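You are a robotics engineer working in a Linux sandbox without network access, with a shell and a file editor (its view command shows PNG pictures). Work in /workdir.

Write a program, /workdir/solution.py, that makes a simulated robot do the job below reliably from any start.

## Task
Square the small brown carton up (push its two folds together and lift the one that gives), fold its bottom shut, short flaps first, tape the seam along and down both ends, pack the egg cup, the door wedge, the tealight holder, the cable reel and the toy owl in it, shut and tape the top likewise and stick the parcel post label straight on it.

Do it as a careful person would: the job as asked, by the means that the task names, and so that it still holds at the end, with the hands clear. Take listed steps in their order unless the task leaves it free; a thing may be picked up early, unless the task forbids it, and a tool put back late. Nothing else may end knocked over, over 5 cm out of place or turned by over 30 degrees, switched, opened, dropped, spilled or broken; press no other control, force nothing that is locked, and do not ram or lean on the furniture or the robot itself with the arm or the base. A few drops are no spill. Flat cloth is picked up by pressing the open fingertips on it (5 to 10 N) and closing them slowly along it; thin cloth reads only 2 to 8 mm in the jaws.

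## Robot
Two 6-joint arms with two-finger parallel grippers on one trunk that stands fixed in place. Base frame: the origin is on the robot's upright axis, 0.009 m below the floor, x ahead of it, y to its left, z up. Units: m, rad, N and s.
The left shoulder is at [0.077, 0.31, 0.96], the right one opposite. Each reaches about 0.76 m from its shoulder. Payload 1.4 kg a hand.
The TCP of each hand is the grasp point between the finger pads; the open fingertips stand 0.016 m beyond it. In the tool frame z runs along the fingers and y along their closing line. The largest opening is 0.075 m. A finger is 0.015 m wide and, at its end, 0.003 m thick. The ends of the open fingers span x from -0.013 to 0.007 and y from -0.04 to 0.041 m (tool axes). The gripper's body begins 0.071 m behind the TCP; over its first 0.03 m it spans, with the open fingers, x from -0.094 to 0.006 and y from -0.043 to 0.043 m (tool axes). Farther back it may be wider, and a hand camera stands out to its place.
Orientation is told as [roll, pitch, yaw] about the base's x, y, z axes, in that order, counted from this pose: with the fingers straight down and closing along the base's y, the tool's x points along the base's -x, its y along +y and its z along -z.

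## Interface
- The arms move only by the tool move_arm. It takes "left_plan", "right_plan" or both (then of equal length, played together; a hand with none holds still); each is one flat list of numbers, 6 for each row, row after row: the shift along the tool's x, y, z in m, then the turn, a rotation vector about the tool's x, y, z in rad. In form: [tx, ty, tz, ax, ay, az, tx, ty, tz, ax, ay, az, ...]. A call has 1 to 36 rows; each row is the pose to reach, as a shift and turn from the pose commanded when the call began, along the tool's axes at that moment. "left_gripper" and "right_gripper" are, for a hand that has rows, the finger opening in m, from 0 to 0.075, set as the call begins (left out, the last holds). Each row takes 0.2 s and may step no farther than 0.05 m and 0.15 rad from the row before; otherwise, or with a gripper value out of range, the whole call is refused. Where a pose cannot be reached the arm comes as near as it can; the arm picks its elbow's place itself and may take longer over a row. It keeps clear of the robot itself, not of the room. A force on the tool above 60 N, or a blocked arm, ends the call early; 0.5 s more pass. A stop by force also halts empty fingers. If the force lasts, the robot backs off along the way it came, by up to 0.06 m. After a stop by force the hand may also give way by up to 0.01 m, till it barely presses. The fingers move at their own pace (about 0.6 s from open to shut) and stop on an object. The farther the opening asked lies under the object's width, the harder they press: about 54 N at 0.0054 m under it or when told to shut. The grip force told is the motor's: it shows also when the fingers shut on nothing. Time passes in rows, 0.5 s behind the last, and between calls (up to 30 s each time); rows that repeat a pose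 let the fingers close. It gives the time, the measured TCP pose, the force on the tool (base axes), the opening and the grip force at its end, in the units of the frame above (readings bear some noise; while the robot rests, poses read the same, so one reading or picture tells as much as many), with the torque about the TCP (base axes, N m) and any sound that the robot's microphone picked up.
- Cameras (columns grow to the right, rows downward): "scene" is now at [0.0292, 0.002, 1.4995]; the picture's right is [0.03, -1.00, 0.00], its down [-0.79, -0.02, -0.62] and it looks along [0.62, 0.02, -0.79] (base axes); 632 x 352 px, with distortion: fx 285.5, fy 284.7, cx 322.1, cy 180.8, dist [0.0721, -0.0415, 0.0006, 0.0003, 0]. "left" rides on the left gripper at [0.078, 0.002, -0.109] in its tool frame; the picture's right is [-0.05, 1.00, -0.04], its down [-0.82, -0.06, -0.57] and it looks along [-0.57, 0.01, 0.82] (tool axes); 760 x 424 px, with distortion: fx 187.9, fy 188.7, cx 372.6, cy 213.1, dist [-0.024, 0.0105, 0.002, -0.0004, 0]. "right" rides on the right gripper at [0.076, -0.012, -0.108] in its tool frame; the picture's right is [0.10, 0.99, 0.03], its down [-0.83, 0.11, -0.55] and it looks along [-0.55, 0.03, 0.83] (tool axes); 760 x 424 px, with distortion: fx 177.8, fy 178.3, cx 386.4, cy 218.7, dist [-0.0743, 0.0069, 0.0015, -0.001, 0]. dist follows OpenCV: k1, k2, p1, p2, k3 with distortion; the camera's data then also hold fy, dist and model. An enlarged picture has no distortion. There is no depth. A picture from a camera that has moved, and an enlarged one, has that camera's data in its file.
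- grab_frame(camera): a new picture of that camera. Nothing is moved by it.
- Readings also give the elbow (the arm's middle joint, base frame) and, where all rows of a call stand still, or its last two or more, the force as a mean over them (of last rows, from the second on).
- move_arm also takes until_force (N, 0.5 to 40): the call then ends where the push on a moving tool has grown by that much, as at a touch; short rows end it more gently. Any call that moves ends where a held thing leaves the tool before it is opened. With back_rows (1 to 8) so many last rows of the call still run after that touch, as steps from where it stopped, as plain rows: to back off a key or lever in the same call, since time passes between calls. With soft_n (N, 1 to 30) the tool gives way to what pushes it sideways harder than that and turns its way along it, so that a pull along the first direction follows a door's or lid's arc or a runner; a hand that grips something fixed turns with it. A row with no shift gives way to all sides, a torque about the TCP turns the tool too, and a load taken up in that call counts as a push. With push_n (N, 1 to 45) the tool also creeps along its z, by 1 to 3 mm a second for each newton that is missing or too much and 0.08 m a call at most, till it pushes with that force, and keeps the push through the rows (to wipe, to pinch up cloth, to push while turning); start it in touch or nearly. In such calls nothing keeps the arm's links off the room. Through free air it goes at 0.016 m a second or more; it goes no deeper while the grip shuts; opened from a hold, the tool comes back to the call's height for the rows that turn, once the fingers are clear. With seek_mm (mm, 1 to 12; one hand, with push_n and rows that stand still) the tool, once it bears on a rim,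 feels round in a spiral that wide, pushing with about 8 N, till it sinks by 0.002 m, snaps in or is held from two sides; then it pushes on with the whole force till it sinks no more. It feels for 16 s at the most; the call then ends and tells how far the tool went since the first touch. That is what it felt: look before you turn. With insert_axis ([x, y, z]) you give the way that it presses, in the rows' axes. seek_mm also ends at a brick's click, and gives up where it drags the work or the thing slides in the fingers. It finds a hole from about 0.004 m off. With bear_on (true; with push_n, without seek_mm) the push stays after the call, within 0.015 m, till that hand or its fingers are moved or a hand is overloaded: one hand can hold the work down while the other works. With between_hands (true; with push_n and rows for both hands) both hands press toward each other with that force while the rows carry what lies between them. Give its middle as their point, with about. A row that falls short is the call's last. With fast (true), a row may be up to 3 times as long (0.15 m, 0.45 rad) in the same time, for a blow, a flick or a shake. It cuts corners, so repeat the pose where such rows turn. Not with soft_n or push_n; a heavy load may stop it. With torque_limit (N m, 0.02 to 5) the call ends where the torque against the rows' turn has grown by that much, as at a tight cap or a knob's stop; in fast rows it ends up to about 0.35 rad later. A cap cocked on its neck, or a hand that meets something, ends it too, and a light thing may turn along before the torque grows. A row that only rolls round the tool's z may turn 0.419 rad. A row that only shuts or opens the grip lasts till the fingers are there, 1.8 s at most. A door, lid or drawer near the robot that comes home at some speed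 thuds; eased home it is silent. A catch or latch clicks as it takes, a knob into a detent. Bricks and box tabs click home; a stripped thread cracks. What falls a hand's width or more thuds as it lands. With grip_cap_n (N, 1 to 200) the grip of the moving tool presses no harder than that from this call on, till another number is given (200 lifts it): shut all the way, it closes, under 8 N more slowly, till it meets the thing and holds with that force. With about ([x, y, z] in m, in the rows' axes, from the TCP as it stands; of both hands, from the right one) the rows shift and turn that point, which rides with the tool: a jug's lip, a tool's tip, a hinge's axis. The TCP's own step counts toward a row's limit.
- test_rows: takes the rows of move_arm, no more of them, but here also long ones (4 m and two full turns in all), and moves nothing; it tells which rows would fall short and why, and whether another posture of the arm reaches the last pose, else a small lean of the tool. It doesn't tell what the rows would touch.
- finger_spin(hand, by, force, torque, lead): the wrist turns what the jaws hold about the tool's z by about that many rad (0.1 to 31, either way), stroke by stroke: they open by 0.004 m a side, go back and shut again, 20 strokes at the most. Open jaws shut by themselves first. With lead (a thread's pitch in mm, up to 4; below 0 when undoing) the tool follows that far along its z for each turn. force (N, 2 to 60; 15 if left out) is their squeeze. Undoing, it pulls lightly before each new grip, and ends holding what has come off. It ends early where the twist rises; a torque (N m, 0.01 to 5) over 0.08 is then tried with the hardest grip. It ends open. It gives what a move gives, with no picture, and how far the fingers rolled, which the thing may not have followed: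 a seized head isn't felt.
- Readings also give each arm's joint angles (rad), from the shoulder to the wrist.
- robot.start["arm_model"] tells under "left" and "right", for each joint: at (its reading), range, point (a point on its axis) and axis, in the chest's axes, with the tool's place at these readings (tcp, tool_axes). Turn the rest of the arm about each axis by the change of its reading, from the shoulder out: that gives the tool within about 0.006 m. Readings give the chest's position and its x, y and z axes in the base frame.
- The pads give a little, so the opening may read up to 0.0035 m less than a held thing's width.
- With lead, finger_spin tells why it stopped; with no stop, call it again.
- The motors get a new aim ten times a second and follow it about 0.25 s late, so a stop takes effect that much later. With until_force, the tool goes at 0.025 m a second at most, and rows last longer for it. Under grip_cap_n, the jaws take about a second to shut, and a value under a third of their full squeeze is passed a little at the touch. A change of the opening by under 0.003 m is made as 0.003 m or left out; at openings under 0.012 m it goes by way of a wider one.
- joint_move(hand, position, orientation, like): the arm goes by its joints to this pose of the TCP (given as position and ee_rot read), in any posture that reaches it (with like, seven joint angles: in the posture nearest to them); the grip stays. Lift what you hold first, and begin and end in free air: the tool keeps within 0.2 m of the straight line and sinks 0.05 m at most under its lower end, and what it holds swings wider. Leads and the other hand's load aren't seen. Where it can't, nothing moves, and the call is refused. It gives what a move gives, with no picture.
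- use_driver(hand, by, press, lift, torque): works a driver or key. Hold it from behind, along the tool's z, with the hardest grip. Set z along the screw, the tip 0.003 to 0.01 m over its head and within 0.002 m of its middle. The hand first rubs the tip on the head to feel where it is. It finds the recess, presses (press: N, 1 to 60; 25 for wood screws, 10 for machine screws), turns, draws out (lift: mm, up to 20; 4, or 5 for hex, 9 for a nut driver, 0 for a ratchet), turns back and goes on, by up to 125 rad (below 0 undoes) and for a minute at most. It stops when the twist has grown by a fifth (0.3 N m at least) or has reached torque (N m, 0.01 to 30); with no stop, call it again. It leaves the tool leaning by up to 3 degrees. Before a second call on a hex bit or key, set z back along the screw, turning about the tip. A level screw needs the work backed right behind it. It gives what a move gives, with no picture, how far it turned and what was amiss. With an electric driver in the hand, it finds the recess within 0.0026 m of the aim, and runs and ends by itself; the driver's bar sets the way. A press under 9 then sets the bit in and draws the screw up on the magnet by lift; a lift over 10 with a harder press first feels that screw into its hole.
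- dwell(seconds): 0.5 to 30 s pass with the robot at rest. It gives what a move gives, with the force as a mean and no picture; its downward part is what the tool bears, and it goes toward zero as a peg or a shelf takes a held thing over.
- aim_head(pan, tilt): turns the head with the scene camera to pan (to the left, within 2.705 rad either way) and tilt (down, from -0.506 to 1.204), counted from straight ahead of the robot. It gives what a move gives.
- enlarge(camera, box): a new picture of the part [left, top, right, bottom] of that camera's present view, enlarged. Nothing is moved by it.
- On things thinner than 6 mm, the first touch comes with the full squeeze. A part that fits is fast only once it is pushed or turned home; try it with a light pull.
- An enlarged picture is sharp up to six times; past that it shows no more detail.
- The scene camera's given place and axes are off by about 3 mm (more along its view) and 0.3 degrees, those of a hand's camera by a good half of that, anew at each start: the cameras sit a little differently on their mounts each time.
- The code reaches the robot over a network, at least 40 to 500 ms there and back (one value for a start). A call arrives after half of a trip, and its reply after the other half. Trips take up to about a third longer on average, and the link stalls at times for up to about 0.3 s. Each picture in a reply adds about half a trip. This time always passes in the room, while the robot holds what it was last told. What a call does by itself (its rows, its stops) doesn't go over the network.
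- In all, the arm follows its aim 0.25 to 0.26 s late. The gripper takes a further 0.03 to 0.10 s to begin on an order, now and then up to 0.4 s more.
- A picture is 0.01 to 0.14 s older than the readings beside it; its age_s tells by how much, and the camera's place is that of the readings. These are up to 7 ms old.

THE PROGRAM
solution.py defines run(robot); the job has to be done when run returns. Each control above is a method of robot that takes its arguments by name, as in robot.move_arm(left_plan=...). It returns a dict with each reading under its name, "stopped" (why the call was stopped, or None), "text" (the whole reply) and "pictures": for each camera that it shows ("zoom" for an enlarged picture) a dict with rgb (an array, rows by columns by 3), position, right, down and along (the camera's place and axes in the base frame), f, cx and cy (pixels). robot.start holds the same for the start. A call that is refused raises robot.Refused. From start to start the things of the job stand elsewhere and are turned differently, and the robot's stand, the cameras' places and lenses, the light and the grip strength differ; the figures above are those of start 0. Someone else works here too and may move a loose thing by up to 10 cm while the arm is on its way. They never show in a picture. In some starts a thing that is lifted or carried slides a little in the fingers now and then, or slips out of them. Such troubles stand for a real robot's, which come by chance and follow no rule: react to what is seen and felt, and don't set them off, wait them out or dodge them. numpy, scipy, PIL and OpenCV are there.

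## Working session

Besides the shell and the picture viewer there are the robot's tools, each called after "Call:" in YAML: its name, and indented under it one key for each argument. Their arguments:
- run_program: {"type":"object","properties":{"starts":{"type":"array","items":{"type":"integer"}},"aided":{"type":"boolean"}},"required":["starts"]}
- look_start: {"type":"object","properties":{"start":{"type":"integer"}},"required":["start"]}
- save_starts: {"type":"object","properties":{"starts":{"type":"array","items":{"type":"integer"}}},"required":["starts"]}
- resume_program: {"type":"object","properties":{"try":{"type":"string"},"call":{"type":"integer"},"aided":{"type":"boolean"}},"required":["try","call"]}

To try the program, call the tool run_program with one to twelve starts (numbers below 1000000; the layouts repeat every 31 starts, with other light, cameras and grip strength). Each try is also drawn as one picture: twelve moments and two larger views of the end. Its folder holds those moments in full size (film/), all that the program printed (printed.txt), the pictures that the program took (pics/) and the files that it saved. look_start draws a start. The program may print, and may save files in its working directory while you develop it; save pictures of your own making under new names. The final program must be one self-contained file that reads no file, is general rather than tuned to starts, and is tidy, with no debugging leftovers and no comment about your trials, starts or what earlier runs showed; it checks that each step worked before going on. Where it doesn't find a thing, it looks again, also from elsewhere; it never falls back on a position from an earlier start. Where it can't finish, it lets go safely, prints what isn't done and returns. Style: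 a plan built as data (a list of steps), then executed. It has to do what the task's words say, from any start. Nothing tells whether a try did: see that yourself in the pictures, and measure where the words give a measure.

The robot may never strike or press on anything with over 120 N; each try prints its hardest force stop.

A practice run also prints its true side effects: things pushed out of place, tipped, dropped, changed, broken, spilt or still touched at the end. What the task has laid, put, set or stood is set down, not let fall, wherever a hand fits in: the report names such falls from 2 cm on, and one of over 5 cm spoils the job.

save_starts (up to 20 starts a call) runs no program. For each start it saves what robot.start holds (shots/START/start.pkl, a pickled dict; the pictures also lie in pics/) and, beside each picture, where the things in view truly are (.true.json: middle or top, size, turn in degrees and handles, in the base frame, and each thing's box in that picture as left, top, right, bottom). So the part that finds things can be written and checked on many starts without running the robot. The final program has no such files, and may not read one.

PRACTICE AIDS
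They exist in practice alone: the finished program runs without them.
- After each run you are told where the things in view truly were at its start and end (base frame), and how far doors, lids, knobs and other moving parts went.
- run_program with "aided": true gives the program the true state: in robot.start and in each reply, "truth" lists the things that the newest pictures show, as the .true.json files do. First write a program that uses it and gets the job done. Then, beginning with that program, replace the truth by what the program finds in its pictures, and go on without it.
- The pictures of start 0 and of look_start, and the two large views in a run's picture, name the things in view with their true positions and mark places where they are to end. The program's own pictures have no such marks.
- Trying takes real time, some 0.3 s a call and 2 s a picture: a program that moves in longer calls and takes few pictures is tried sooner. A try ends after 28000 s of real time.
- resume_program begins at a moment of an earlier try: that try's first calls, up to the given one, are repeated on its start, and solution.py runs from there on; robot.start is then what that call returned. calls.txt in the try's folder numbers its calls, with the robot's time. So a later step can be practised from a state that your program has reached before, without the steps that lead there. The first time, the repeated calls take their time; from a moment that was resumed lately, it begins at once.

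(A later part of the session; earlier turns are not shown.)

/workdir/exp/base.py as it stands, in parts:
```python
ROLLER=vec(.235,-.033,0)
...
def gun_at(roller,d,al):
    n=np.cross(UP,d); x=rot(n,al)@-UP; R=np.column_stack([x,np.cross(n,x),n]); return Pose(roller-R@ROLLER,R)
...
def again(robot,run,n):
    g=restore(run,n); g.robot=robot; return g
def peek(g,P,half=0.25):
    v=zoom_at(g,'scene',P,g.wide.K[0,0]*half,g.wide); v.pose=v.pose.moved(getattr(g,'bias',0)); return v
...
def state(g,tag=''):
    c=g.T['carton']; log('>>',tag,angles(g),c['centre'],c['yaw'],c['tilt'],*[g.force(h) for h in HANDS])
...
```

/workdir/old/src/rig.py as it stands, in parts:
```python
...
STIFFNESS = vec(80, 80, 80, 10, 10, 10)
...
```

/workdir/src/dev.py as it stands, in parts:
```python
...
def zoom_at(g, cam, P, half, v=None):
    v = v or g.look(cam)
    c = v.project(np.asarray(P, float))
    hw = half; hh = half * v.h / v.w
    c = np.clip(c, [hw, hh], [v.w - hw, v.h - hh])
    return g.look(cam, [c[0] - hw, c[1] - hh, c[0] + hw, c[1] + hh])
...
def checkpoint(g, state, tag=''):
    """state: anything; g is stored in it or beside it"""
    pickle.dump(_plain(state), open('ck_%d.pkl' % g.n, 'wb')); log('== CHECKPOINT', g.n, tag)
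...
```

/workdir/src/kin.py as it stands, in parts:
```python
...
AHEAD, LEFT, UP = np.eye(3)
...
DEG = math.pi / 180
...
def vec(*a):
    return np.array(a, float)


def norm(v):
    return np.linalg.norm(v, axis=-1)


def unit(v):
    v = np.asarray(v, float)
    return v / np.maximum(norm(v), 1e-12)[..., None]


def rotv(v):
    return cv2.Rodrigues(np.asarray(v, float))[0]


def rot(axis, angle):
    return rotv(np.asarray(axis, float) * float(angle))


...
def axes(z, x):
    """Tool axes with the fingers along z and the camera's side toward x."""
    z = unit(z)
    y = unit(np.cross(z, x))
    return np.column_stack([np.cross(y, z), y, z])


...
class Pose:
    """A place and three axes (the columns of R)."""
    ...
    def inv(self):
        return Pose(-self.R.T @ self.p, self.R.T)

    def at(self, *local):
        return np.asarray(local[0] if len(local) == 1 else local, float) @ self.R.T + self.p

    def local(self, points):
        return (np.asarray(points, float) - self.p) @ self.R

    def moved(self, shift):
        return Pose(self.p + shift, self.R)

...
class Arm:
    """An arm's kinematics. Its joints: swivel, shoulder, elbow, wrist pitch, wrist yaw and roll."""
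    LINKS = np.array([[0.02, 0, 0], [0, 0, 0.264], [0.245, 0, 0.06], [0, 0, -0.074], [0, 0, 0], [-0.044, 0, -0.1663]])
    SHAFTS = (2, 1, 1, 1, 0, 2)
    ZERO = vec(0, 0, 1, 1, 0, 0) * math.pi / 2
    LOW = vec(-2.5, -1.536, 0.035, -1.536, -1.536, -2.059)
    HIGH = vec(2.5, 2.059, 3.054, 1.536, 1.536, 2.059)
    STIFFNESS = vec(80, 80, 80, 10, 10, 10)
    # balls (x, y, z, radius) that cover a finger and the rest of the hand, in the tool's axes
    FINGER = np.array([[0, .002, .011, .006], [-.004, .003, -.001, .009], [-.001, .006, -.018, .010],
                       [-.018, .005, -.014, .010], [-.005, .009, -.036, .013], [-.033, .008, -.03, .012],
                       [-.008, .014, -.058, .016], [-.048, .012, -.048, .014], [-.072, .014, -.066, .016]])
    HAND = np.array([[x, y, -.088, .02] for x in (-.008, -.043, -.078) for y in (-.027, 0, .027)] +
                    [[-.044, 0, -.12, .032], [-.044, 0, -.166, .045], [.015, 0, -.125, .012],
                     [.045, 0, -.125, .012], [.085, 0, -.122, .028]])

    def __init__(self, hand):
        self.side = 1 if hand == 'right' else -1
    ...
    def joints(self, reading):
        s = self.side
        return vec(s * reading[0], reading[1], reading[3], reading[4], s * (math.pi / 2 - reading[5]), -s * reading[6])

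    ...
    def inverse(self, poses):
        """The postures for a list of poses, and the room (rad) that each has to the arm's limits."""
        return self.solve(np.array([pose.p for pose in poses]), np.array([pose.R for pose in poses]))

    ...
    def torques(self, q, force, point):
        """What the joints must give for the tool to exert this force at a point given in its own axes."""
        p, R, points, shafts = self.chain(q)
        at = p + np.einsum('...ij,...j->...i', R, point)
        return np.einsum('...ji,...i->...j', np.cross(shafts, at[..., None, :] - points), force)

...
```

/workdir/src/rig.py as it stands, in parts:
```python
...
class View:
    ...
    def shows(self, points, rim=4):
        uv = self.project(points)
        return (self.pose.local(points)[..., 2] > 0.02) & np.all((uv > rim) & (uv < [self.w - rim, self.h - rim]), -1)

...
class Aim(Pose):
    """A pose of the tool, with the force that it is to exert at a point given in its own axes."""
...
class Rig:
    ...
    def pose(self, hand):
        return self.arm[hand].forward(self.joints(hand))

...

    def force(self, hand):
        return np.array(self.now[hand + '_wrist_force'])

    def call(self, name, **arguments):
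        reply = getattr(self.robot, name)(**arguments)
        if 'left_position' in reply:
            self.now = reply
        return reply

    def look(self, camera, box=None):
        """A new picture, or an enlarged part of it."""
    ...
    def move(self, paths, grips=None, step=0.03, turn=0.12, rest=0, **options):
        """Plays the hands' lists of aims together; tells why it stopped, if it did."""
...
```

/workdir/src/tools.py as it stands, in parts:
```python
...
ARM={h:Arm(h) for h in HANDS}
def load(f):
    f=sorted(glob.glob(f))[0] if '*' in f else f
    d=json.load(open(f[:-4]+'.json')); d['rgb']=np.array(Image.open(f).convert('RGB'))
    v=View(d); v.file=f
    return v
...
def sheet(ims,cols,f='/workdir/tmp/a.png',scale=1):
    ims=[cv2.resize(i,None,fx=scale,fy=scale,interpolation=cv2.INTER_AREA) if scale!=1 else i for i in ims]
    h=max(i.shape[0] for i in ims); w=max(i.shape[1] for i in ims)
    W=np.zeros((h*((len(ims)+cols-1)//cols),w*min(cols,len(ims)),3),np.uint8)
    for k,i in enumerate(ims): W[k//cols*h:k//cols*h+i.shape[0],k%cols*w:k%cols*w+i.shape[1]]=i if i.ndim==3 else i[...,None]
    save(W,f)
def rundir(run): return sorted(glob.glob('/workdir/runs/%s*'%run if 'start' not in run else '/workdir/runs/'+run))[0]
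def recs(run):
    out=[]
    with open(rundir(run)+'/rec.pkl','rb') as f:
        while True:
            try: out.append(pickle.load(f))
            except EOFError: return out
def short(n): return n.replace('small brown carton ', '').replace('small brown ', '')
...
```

View /workdir/tmp/a.png

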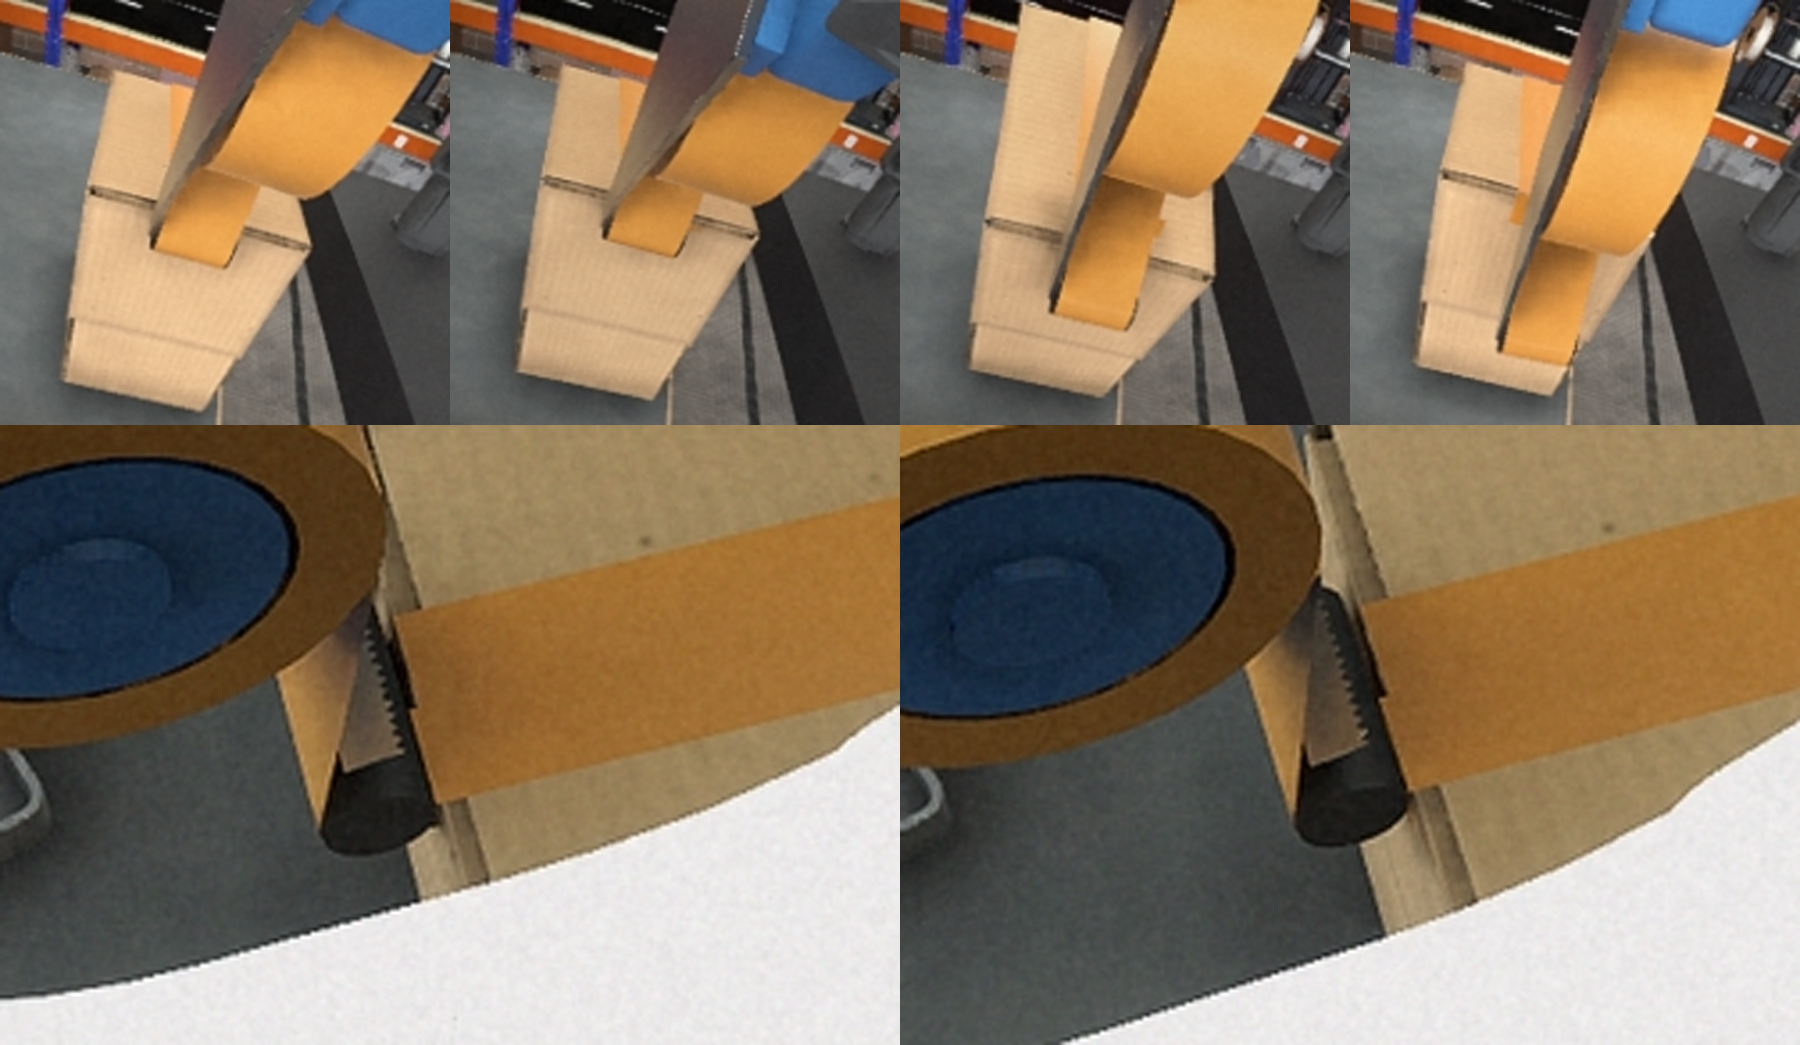

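View /workdir/runs/036_start6/film.png

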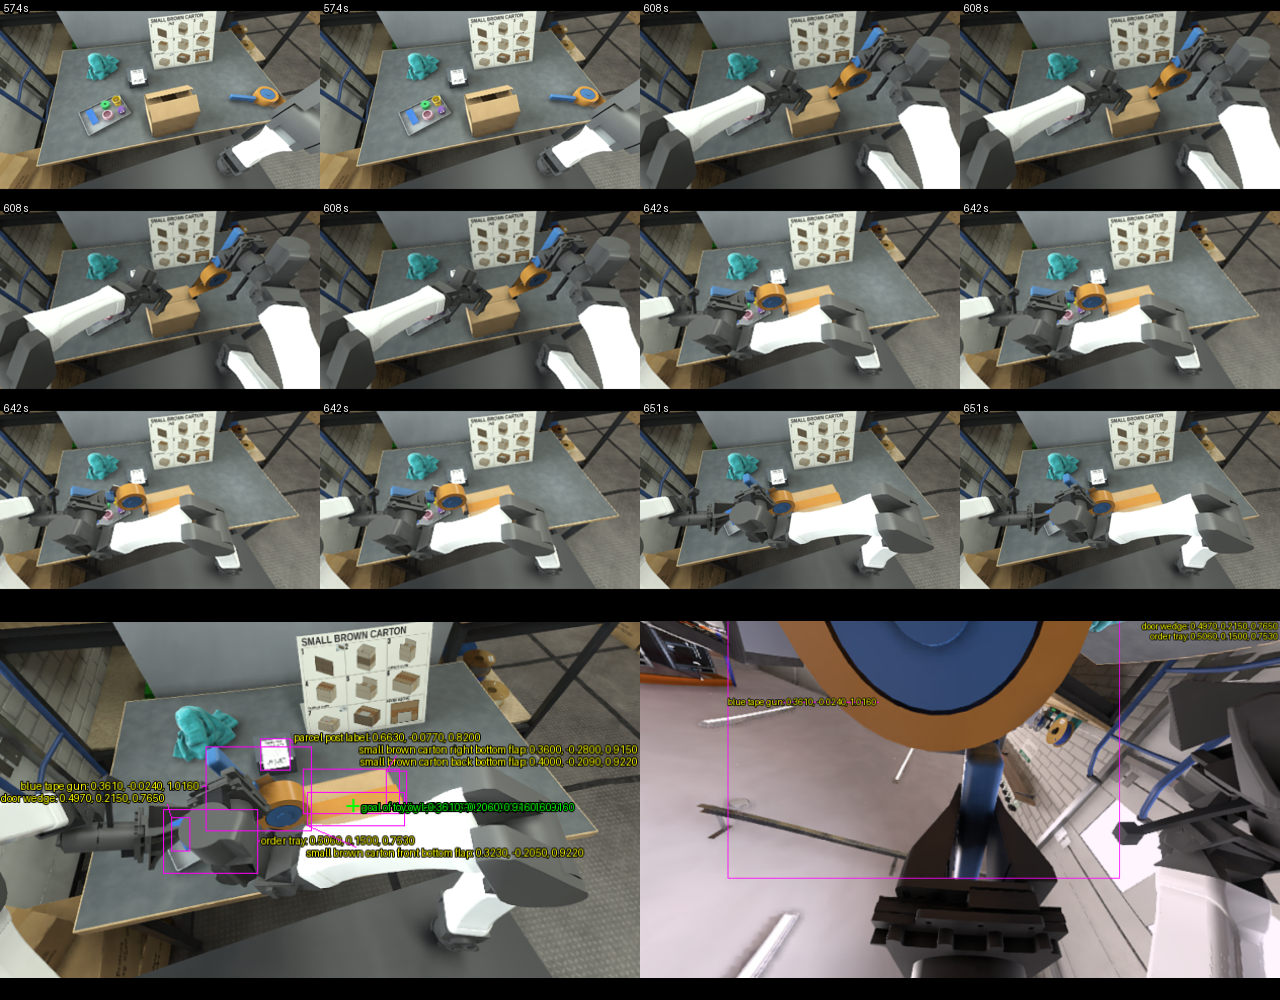

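```bash
cd /workdir; python3 - <<'EOF'
import sys; sys.path.insert(0,'src')
from tools import *
for r in recs('036'):
    if r['name']=='move_arm' and 'right_plan' in r['args']:
        T={short(t['name']):t for t in r['truth']}
        print(r['n'],r['clock'],r['right_gripper_width'],r['right_wrist_force'],r['right_torque'],T.get('blue tape gun'))
best=[]
for run in ['003','004','005','006','008','009','017']:
    try:
        fs=sorted(glob.glob(rundir(run)+'/pics/*.png'))
    except Exception as e: print(e); continue
    st=int(rundir(run).split('start')[1])
    G=None
    for r in recs(run) if os.path.exists(rundir(run)+'/rec.pkl') else []:
        for t in r.get('truth',[]):
            if t['name']=='blue tape gun' and G is None: G=Pose(t['handles'][0],rot(UP,t['yaw']*DEG))
    if G is None: continue
    for f in fs:
        v=load(f); p=G.at(.22,-.02,0)
        if v.shows(p,30): best.append((v.K[0,0]/norm(p-v.pose.p),f,G,G.local(v.pose.p)))
for b in sorted(best,key=lambda b:-b[0])[:10]: print(b)
EOF
```

```text
171 607.7 0.0218 [0.4, -0.1, -4.5] [0.03, -0.03, -0.01] {'name': 'blue tape gun', 'centre': [0.363, -0.36, 1.076], 'size': [0.307, 0.125, 0.058], 'yaw': 80.0, 'tilt': 92, 'foot_top_z': [0.913, 1.239], 'handles': [[0.36, -0.36, 1.171]]}
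173 610.9 0.0218 [2.0, 0.4, 2.2] [0.24, -0.09, -0.04] {'name': 'blue tape gun', 'centre': [0.361, -0.336, 1.076], 'size': [0.307, 0.125, 0.058], 'yaw': 36.0, 'tilt': 90, 'foot_top_z': [0.922, 1.23], 'handles': [[0.361, -0.319, 1.17]]}
175 614.5 0.0218 [-0.6, -1.4, 2.8] [0.09, 0.05, 0.04] {'name': 'blue tape gun', 'centre': [0.359, -0.26, 1.078], 'size': [0.307, 0.125, 0.058], 'yaw': -72.0, 'tilt': 91, 'foot_top_z': [0.923, 1.233], 'handles': [[0.359, -0.24, 1.171]]}
182 636.9 0.0218 [-0.9, -2.7, 1.9] [-0.69, 0.08, 0.02] {'name': 'blue tape gun', 'centre': [0.365, -0.025, 1.068], 'size': [0.307, 0.125, 0.058], 'yaw': -91.0, 'tilt': 90, 'foot_top_z': [0.918, 1.218], 'handles': [[0.367, 0.056, 1.118]]}
183 638.1 0.0218 [-0.6, -1.9, 2.2] [-0.62, 0.07, -0.03] {'name': 'blue tape gun', 'centre': [0.366, -0.017, 1.066], 'size': [0.307, 0.125, 0.058], 'yaw': -91.0, 'tilt': 90, 'foot_top_z': [0.918, 1.214], 'handles': [[0.367, 0.065, 1.115]]}
186 642.0 0.0218 [0.9, 0.8, -1.4] [0.07, 0.08, -0.03] {'name': 'blue tape gun', 'centre': [0.367, 0.019, 1.044], 'size': [0.307, 0.125, 0.058], 'yaw': -89.0, 'tilt': 92, 'foot_top_z': [0.899, 1.19], 'handles': [[0.367, 0.103, 1.09]]}
189 644.5 0.0218 [0.2, 2.5, 4.1] [-0.61, 0.24, -0.1] {'name': 'blue tape gun', 'centre': [0.364, 0.015, 1.036], 'size': [0.307, 0.125, 0.058], 'yaw': -89.0, 'tilt': 91, 'foot_top_z': [0.898, 1.174], 'handles': [[0.363, 0.102, 1.074]]}
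192 648.5 0.0218 [0.1, 3.4, 3.9] [0.29, 0.3, -0.15] {'name': 'blue tape gun', 'centre': [0.364, -0.031, 1.063], 'size': [0.307, 0.125, 0.058], 'yaw': -88.0, 'tilt': 91, 'foot_top_z': [0.897, 1.229], 'handles': [[0.363, 0.014, 1.146]]}
195 650.6 0.0218 [-0.7, -0.7, -3.4] [0.19, -0.02, -0.03] {'name': 'blue tape gun', 'centre': [0.361, -0.024, 1.016], 'size': [0.307, 0.125, 0.058], 'yaw': -98.0, 'tilt': 88, 'foot_top_z': [0.849, 1.182], 'handles': [[0.365, 0.022, 1.098]]}
(np.float64(884.2708360196417), '/workdir/runs/017_start6/pics/067_right.png', [0.3460 -0.4880 0.7740 | 180.0 0.0 147.0], array([0.0529, 0.0856, 0.1602]))
(np.float64(657.7028849581236), '/workdir/runs/008_start6/pics/009_right.png', [0.3460 -0.4880 0.7740 | 180.0 0.0 147.0], array([-0.1167, -0.0472,  0.0539]))
(np.float64(652.7832252021481), '/workdir/runs/008_start6/pics/007_right.png', [0.3460 -0.4880 0.7740 | 180.0 0.0 147.0], array([-0.1191, -0.0459,  0.0559]))
(np.float64(602.1454153731881), '/workdir/runs/008_start6/pics/004_right.png', [0.3460 -0.4880 0.7740 | 180.0 0.0 147.0], array([-0.1201, -0.0452,  0.1528]))
(np.float64(554.5263477946199), '/workdir/runs/017_start6/pics/035_right.png', [0.3460 -0.4880 0.7740 | 180.0 0.0 147.0], array([0.0568, 0.1453, 0.3327]))
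(np.float64(548.1838696963495), '/workdir/runs/008_start6/pics/012_right.png', [0.3460 -0.4880 0.7740 | 180.0 0.0 147.0], array([-0.1407, -0.0461,  0.1941]))
(np.float64(548.1838696963495), '/workdir/runs/008_start6/pics/016_right.png', [0.3460 -0.4880 0.7740 | 180.0 0.0 147.0], array([-0.1407, -0.0461,  0.1941]))
(np.float64(467.66592333018883), '/workdir/runs/017_start6/pics/038_right.png', [0.3460 -0.4880 0.7740 | 180.0 0.0 147.0], array([-0.0831, -0.0259,  0.3736]))
(np.float64(348.3538580008765), '/workdir/runs/008_start6/pics/000_right.png', [0.3460 -0.4880 0.7740 | 180.0 0.0 147.0], array([-0.295 ,  0.2298,  0.2992]))
(np.float64(348.3538580008765), '/workdir/runs/009_start6/pics/000_right.png', [0.3460 -0.4880 0.7740 | 180.0 0.0 147.0], array([-0.295 ,  0.2298,  0.2992]))
```

```bash
cd /workdir; python3 - <<'EOF'
import sys; sys.path.insert(0,'src')
from tools import *
for r in recs('036'):
    if r['n']>=183:
        T={short(t['name']):t for t in r['truth']}
        print(r['n'],r['name'],r.get('clock'),*[(k,T[k]['centre'],T[k].get('handles'),T[k].get('foot_top_z')) for k in ('blue tape gun','left wall') if k in T])
v=load('/workdir/runs/017_start6/pics/067_right.png')
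v2=load('/workdir/runs/017_start6/pics/035_right.png')
sheet([v.rgb,v2.rgb],2)
EOF
```

```text
183 move_arm 638.1 ('blue tape gun', [0.366, -0.017, 1.066], [[0.367, 0.065, 1.115]], [0.918, 1.214]) ('left wall', [0.364, -0.07, 0.871], None, None)
184 enlarge None ('blue tape gun', [0.366, -0.017, 1.066], [[0.367, 0.065, 1.115]], [0.918, 1.214]) ('left wall', [0.364, -0.07, 0.871], None, None)
185 grab_frame None ('blue tape gun', [0.366, -0.017, 1.066], [[0.367, 0.065, 1.115]], [0.918, 1.214]) ('left wall', [0.364, -0.07, 0.871], None, None)
186 move_arm 642.0 ('blue tape gun', [0.367, 0.019, 1.044], [[0.367, 0.103, 1.09]], [0.899, 1.19]) ('left wall', [0.364, -0.074, 0.871], None, None)
187 enlarge None ('blue tape gun', [0.367, 0.019, 1.044], [[0.367, 0.103, 1.09]], [0.899, 1.19]) ('left wall', [0.364, -0.074, 0.871], None, None)
188 grab_frame None ('blue tape gun', [0.367, 0.019, 1.044], [[0.367, 0.103, 1.09]], [0.899, 1.19]) ('left wall', [0.364, -0.074, 0.871], None, None)
189 move_arm 644.5 ('blue tape gun', [0.364, 0.015, 1.036], [[0.363, 0.102, 1.074]], [0.898, 1.174]) ('left wall', [0.362, -0.088, 0.871], None, None)
190 enlarge None ('blue tape gun', [0.364, 0.015, 1.036], [[0.363, 0.102, 1.074]], [0.898, 1.174]) ('left wall', [0.362, -0.088, 0.871], None, None)
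191 grab_frame None ('blue tape gun', [0.364, 0.015, 1.036], [[0.363, 0.102, 1.074]], [0.898, 1.174]) ('left wall', [0.362, -0.088, 0.871], None, None)
192 move_arm 648.5 ('blue tape gun', [0.364, -0.031, 1.063], [[0.363, 0.014, 1.146]], [0.897, 1.229]) ('left wall', [0.361, -0.055, 0.863], None, None)
193 enlarge None ('blue tape gun', [0.364, -0.025, 1.058], [[0.363, 0.017, 1.143]], [0.893, 1.223]) ('left wall', [0.361, -0.046, 0.86], None, None)
194 grab_frame None ('blue tape gun', [0.361, -0.031, 1.035], [[0.364, 0.018, 1.116]], [0.869, 1.201]) ('left wall', [0.361, -0.09, 0.875], None, None)
195 move_arm 650.6 ('blue tape gun', [0.361, -0.024, 1.016], [[0.365, 0.022, 1.098]], [0.849, 1.182]) ('left wall', [0.364, -0.095, 0.871], None, None)
196 enlarge None ('blue tape gun', [0.361, -0.024, 1.016], [[0.365, 0.022, 1.098]], [0.849, 1.182]) ('left wall', [0.364, -0.095, 0.871], None, None)
197 grab_frame None ('blue tape gun', [0.361, -0.024, 1.016], [[0.365, 0.022, 1.098]], [0.849, 1.182]) ('left wall', [0.364, -0.095, 0.871], None, None)
```

View /workdir/tmp/a.png

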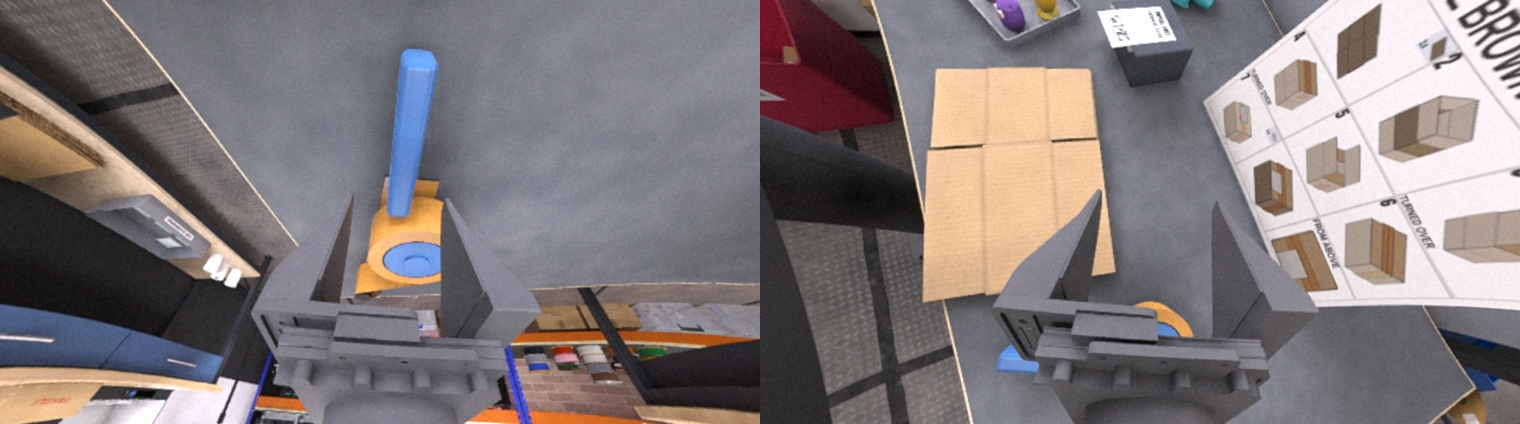

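```bash
cd /workdir; python3 - <<'EOF'
import sys; sys.path.insert(0,'src')
from tools import *
for r in recs('036'):
    if r['n'] in (183,186,189,192,193,194,195):
        T={short(t['name']):t for t in r['truth']}
        g=T['blue tape gun']; h=vec(*g['handles'][0])[1:]; c=vec(*g['centre'])[1:]-h
        a=math.atan2(-c[0],-c[1])-math.atan2(.017,.0935); ro=h+.2373*vec(-math.sin(a-8*DEG),-math.cos(a-8*DEG))
        print(r['n'],'al %.1f'%(a/DEG),ro,r['text'][-100:] if r['name']!='move_arm' else '')
        print('    ',*[(k,T[k]['centre'][1:],T[k].get('now')) for k in T if 'flap' in k or 'wall' in k or k=='carton'])
EOF
```

```text
183 al 48.8 [-0.0902  0.9355] 
     ('carton', [-0.179, 0.871], None) ('left bottom flap', [-0.108, 0.914], 96.5) ('left wall', [-0.07, 0.871], 89.1) ('left top flap', [-0.07, 0.786], -0.0) ('front bottom flap', [-0.18, 0.922], 90.7) ('back bottom flap', [-0.183, 0.922], 90.5) ('back wall', [-0.184, 0.871], 90.9)
186 al 51.0 [-0.0588  0.9164] 
     ('carton', [-0.183, 0.871], None) ('left wall', [-0.074, 0.871], 89.1) ('left bottom flap', [-0.112, 0.914], 96.5) ('left top flap', [-0.074, 0.786], -0.0) ('front bottom flap', [-0.184, 0.922], 90.6) ('back bottom flap', [-0.187, 0.922], 90.5) ('back wall', [-0.188, 0.871], 90.9)
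189 al 56.1 [-0.0746  0.9155] 
     ('carton', [-0.199, 0.871], None) ('left wall', [-0.088, 0.871], 89.1) ('left bottom flap', [-0.126, 0.914], 96.5) ('left top flap', [-0.088, 0.786], -0.0) ('front bottom flap', [-0.199, 0.922], 90.6) ('back bottom flap', [-0.201, 0.922], 90.5) ('back wall', [-0.201, 0.871], 90.9)
192 al 18.2 [-0.0279  0.9124] 
     ('carton', [-0.16, 0.899], None) ('left bottom flap', [-0.077, 0.916], 96.5) ('back bottom flap', [-0.146, 0.947], 90.5) ('front bottom flap', [-0.144, 0.946], 90.6) ('left wall', [-0.055, 0.863], 89.1) ('right bottom flap', [-0.217, 0.964], 94.1) ('back wall', [-0.162, 0.899], 90.9)
193 al 16.0 [-0.016  0.908] 3.01 times; it has an f, cx and cy of its own
     ('carton', [-0.148, 0.903], None) ('left bottom flap', [-0.065, 0.913], 96.5) ('back bottom flap', [-0.131, 0.949], 90.5) ('front bottom flap', [-0.129, 0.949], 90.6) ('left wall', [-0.046, 0.86], 89.1) ('right bottom flap', [-0.2, 0.972], 94.1) ('back wall', [-0.15, 0.903], 90.9)
194 al 20.9 [-0.0348  0.8847] taken
     ('carton', [-0.2, 0.879], None) ('left bottom flap', [-0.126, 0.919], 96.4) ('left wall', [-0.09, 0.875], 89.1) ('front bottom flap', [-0.199, 0.929], 90.6) ('back bottom flap', [-0.201, 0.929], 90.5) ('left top flap', [-0.093, 0.79], -0.0) ('back wall', [-0.203, 0.879], 90.9)
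195 al 19.0 [-0.0232  0.865 ] 
     ('carton', [-0.204, 0.871], None) ('left bottom flap', [-0.133, 0.914], 96.4) ('left wall', [-0.095, 0.871], 89.1) ('front bottom flap', [-0.205, 0.922], 90.6) ('back bottom flap', [-0.209, 0.922], 90.5) ('left top flap', [-0.095, 0.786], -0.0) ('back wall', [-0.21, 0.871], 90.9) ('right bottom flap', [-0.28, 0.915], 94.1)
```

```bash
cd /workdir; cat > tmp/f.py <<'EOF'
import sys; sys.path.insert(0,'src')
from tools import *
def grasp(phi,rev,gx):
    z=vec(math.sin(phi),0,-math.cos(phi)); return Pose([gx,0,-0.006],axes(z,[1 if rev else -1,0,0]))
K=grasp(5*DEG,1,.03); a=ARM['right']
for r in recs(sys.argv[1]):
    if r['name']=='move_arm' and 'right_plan' in r['args']:
        s=Pose(*r['sent']['right']); w=r['args']['right_plan'][-6:]; s=s*Pose(w[:3],rotv(w[3:])); qc=a.inverse([s])[0][0]; q=a.joints(r['right_joint angles'])
        tq=(qc-q)*a.STIFFNESS-a.torques(q,5.2*UP,K.local([.1,.01,0]))
        J=np.column_stack([a.torques(q,e,K.local([.235,-.033,0])) for e in np.eye(3)]); W=1/vec(.3,.7,.6,.05,.06,.04)
        F=np.linalg.lstsq(J*W[:,None],tq*W,rcond=None)[0]
        print(r['n'],np.round(F,1),np.round(tq-J@F,2),r['right_wrist_force'],np.round(np.diag(J.T@(J/a.STIFFNESS[:,None]))*1000,1))
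EOF
python3 tmp/f.py 036; python3 tmp/f.py 035
```

```text
171 [ 0.  -0.1 -1.4] [ 0.36 -0.62 -0.69  0.02 -0.07 -0.01] [0.4, -0.1, -4.5] [ 6.7 10.8  7.3]
173 [ 0.1  0.4 -8.4] [ 0.43 -0.67 -0.16  0.01 -0.09 -0.02] [2.0, 0.4, 2.2] [ 8.2 10.5  8.5]
175 [ 0.4  1.1 -8.6] [-0.01 -0.01 -0.37  0.01 -0.07 -0.03] [-0.6, -1.4, 2.8] [ 7.4 11.8  8.9]
182 [-0.4  1.2 -5.7] [-0.09  1.66 -0.26 -0.04 -0.05  0.01] [-0.9, -2.7, 1.9] [ 2.8 13.3  4.2]
183 [-0.6  1.2 -5.6] [-0.01  1.44 -0.29 -0.02 -0.02  0.01] [-0.6, -1.9, 2.2] [ 2.9 13.1  4.4]
186 [-0.1 -0.8 -2.5] [ 0.28  1.7   1.18 -0.03  0.01  0.02] [0.9, 0.8, -1.4] [ 3.5 12.4  4.7]
189 [-0.5 -1.3 -8.1] [-0.12  1.51  1.57 -0.1  -0.05  0.03] [0.2, 2.5, 4.1] [ 3.8 11.3  5.1]
192 [  1.5  -0.1 -10.6] [-0.05  0.24  0.81 -0.03 -0.17 -0.04] [0.1, 3.4, 3.9] [ 2.5 17.   4.5]
195 [ 0.  -0.2 -2.2] [-0.05  0.46 -1.02  0.01 -0.02 -0.01] [-0.7, -0.7, -3.4] [ 2.7 18.1  4.2]
163 [ 0.  -0.2 -2.6] [ 0.25  1.8   1.11  0.04 -0.04  0.03] [-0.2, 0.4, -0.9] [11.7  6.8 10.3]
164 [-0.7 -0.9 -3.2] [ 0.18  1.71  0.92  0.08 -0.04  0.06] [0.4, 0.6, 0.9] [12.3  7.  10.3]
165 [-0.7 -1.1 -3.3] [ 0.19  1.68  1.09  0.08 -0.04  0.05] [0.3, 2.0, -0.5] [12.2  7.  10.3]
166 [ 0.  -0.2 -0.5] [-0.18 -1.3  -0.72 -0.01  0.02 -0.01] [0.3, 0.4, -4.6] [11.7  6.7 10.4]
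169 [-1.1 -0.5  0.1] [-0.25 -0.52  0.58  0.01 -0.03 -0.01] [0.2, -1.2, -3.8] [ 4.5 11.9  4.3]
171 [ 2.3  7.3 -2.8] [-0.11 -0.37  0.25  0.01 -0.01 -0.  ] [-0.4, -5.2, -2.4] [ 5.  11.1  4.6]
173 [-1.   5.4 -0.1] [-0.05 -0.56 -0.69  0.03 -0.04 -0.  ] [-0.7, -5.9, -4.9] [ 4.9 11.   4.8]
175 [-1.3  1.  -0.1] [-0.2  -0.2  -0.18  0.02 -0.04 -0.01] [0.3, -0.5, -4.2] [ 4.8 10.9  4.8]
177 [-1.2 -0.3 -0.4] [-0.38  0.06 -1.01  0.06 -0.09 -0.02] [0.6, 0.4, -5.0] [ 4.7 10.9  4.8]
179 [-1.2 -0.6 -0.3] [ 0.34  0.03 -0.87  0.02 -0.06 -0.01] [0.4, -0.2, -4.2] [ 7.  10.4  7.9]
```

```bash
cd /workdir
python3 - <<'EOF'
s=open('src/rig.py').read()
s=s.replace("""    def force(self, hand):
        return np.array(self.now[hand + '_wrist_force'])
""","""    def force(self, hand):
        \"\"\"What the tool exerts at its aim's point, reckoned from how far the soft joints have given way.\"\"\"
        arm, q, (weight, middle) = self.arm[hand], self.joints(hand), self.payload[hand]
        sent = arm.inverse([self.sent[hand].moved(arm.shift)])[0][0] + self.offset[hand]
        torques = (sent - q) * arm.STIFFNESS - arm.torques(q, weight * UP, middle)
        levers = np.column_stack([arm.torques(q, way, self.aim[hand].point) for way in np.eye(3)])
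        return np.linalg.lstsq(levers / arm.FRICTION[:, None], torques / arm.FRICTION, rcond=None)[0]
""")
open('src/rig.py','w').write(s)
s=open('src/kin.py').read()
s=s.replace("""    STIFFNESS = vec(80, 80, 80, 10, 10, 10)
""","""    STIFFNESS = vec(80, 80, 80, 10, 10, 10)
    FRICTION = vec(0.3, 1.2, 0.8, 0.05, 0.07, 0.04)
""")
open('src/kin.py','w').write(s)
EOF
cat > exp/e12.py <<'EOF'
def run(robot):
    g=again(robot,'036',185); C=g.C; K=g.K
    u=unit(C.pose.R[:,0]*[1,1,0]); d=-u; v=np.cross(UP,u); M=C.pose.p+0.0523*UP
    def R(s,z,al,F=(0,0)): return Aim(gun_at(M+s*d+z*UP,d,al*DEG)*K,F[0]*d+F[1]*UP,K.local(ROLLER))
    B=0.1135+0.0125; lv=g.look('left')
    def show(tag,c=0.1):
        p=(g.pose('right')*K.inv()).at(ROLLER)-M; peek(g,M+c*d,0.25); zoom_at(g,'left',M+0.12*d-0.02*UP,110,lv); state(g,(tag,np.round([p@d,p@v,p[2]],4)))
    go=lambda *p,**k: g.move({'right':list(p)},step=0.008,turn=0.06,rest=2)
    go(R(0.105,0.0125,52,(0,-6)),R(0.112,0.0125,52,(0,-2)),R(0.125,0.012,52),R(B+0.01,0.003,52)); show('out')
    go(R(B+0.012,-0.025,52)); show('B1')
    go(R(B+0.012,-0.055,52)); show('B2'); checkpoint(g,g,'B')
    go(R(B-0.004,-0.055,55)); show('touch')
    go(R(B+0.004,-0.055,30)); show('30')
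    go(R(B+0.008,-0.055,10)); show('10')
    go(R(B+0.008,-0.07,10)); show('pull')
    go(R(B+0.04,-0.07,10)); show('off')
    go(R(B+0.04,0.05,10)); show('up')
EOF
./mk e12; python3 src/fake.py 036 185
```

```text
== CHECKPOINT 195 B
sim 22 s, cpu 0 s
```

Call:
resume_program:
  try: "036_start6"
  call: 185
  aided: true

```text
start 6: the program ran to its end; ended at 666 s after 28 calls; force stops 0; side effects: order gun is still touched; picture: runs/037_start6/film.png
truly, at the start (base frame, m): small brown carton middle [0.425, -0.142, 0.747], turned -108.0 degrees; egg cup middle [0.553, 0.073, 0.771], turned -117.0 degrees; small brown carton inside top [0.382, -0.128, 0.823], turned -108.0 degrees; door wedge middle [0.495, 0.215, 0.765], turned -164.0 degrees; tealight holder middle [0.479, 0.135, 0.765], turned 154.0 degrees; cable reel middle [0.552, 0.139, 0.762], turned 97.0 degrees; toy owl middle [0.485, 0.058, 0.77], turned -80.0 degrees; parcel post label middle [0.663, -0.077, 0.82], turned -96.0 degrees; small brown carton left bottom flap middle [0.354, -0.083, 0.753], turned to 0.0 degrees (shut 90.0, open 0.0); small brown carton front bottom flap middle [0.34, -0.115, 0.747], turned to 0.0 degrees (shut 90.0, open 0.0); small brown carton left wall middle [0.435, -0.108, 0.753], turned to 2.0 degrees (shut 90.0, open 0.0); small brown carton back bottom flap middle [0.295, -0.258, 0.756], turned to 0.0 degrees (shut 90.0, open 0.0); small brown carton back wall middle [0.379, -0.285, 0.756], turned to 178.0 degrees (shut 90.0, open 0.0); small brown carton right bottom flap middle [0.288, -0.292, 0.749], turned to -0.0 degrees (shut 90.0, open 0.0); small brown carton left top flap middle [0.516, -0.134, 0.753], turned to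 0.0 degrees (shut 90.0, open 0.0); small brown carton front top flap middle [0.509, -0.168, 0.747], turned to 0.0 degrees (shut 90.0, open 0.0)
truly, at the end (base frame, m): small brown carton middle [0.286, -0.211, 0.871], turned -90.0 degrees; egg cup middle [0.555, 0.074, 0.771], turned -117.0 degrees; door wedge middle [0.497, 0.215, 0.765], turned -164.0 degrees; tealight holder middle [0.481, 0.135, 0.765], turned 155.0 degrees; cable reel middle [0.554, 0.14, 0.762], turned 97.0 degrees; toy owl middle [0.488, 0.058, 0.77], turned -80.0 degrees; parcel post label middle [0.663, -0.077, 0.82], turned -96.0 degrees; blue tape gun middle [0.367, -0.037, 1.123], turned -82.0 degrees; order tray middle [0.506, 0.15, 0.753], turned -163.0 degrees; small brown carton left wall middle [0.363, -0.1, 0.871], turned to 89.1 degrees (shut 90.0, open 0.0); small brown carton left bottom flap middle [0.362, -0.138, 0.914], turned to 96.5 degrees (shut 90.0, open 0.0); small brown carton left top flap middle [0.363, -0.1, 0.786], turned to -0.0 degrees (shut 90.0, open 0.0); small brown carton front bottom flap middle [0.324, -0.211, 0.922], turned to 90.6 degrees (shut 90.0, open 0.0); small brown carton back bottom flap middle [0.402, -0.213, 0.922], turned to 90.5 degrees (shut 90.0, open 0.0); small brown carton back wall middle [0.44, -0.213, 0.871], turned to 90.9 degrees (shut 90.0, open 0.0); label feeder middle [0.689, -0.08, 0.782], turned -96.0 degrees
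truly, parts that move: small brown carton left bottom flap turns from 90 (shut) to 0 (open) degrees: 0 at the start, 0 to 96.5 on the way, 96.5 at the end; small brown carton front bottom flap turns from 90 (shut) to 0 (open) degrees: 0 at the start, 0 to 90.7 on the way, 90.6 at the end; small brown carton left wall turns from 90 (shut) to 0 (open) degrees: 2 at the start, 2 to 89.1 on the way, 89.1 at the end; small brown carton back bottom flap turns from 90 (shut) to 0 (open) degrees: 0 at the start, 0 to 90.6 on the way, 90.5 at the end; small brown carton back wall turns from 90 (shut) to 0 (open) degrees: 178 at the start, 90.9 to 178 on the way, 90.9 at the end; small brown carton right bottom flap turns from 90 (shut) to 0 (open) degrees: -0 at the start, -0 to 94.5 on the way, 94.2 at the end; small brown carton left top flap turns from 90 (shut) to 0 (open) degrees: 0 at the start, 0 to 0 on the way, -0 at the end; small brown carton front top flap turns from 90 (shut) to 0 (open) degrees: 0 at the start, -0.2 to 0.5 on the way, 0 at the end
```

```bash
cd /workdir; ./lg | sed 's/bbf.*rw:[0-9?]*//'; ./zs - 4 450
```

```text
runs/037_start6
     !! heard: rip
>> ('out', array([0.1355, 0.001 , 0.0069]))  [0.285, -0.179, 0.871] -91.0 90 [0.4419 0.5139 0.8863] [-0.3539  0.0876  0.2413]
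>> ('B1', array([ 0.1426,  0.0018, -0.0164]))  [0.285, -0.179, 0.871] -91.0 90 [0.4419 0.5139 0.8863] [-0.0149  0.0288  0.1046]
>> ('B2', array([ 0.1432,  0.0019, -0.0458]))  [0.285, -0.179, 0.871] -91.0 90 [0.4419 0.5139 0.8863] [ 0.0002 -0.0162  0.1882]
== CHECKPOINT 195 B
>> ('touch', array([ 0.1278, -0.0001, -0.0497]))  [0.285, -0.181, 0.871] -91.0 90 [0.4419 0.5139 0.8863] [0.3159 1.2062 2.5395]
>> ('30', array([ 0.1372,  0.0026, -0.0524]))  [0.285, -0.182, 0.871] -91.0 90 [0.4419 0.5139 0.8863] [ 0.4418 -0.623  -1.3662]
>> ('10', array([ 0.1479,  0.0071, -0.0438]))  [0.285, -0.185, 0.871] -91.0 90 [0.4419 0.5139 0.8863] [ 0.5953 -0.1306 -2.9581]
>> ('pull', array([ 0.1459,  0.0069, -0.0545]))  [0.286, -0.202, 0.871] -90.0 90 [0.4419 0.5139 0.8863] [ 0.3536 -0.1192 -1.9142]
     !! heard: snap
>> ('off', array([ 0.17  ,  0.0038, -0.0634]))  [0.286, -0.211, 0.871] -90.0 90 [0.4419 0.5139 0.8863] [-1.0586 -0.0668 -0.6099]
>> ('up', array([0.171 , 0.0036, 0.0535]))  [0.286, -0.211, 0.871] -90.0 90 [0.4419 0.5139 0.8863] [-0.7859 -0.0669 -0.9576]
18
```

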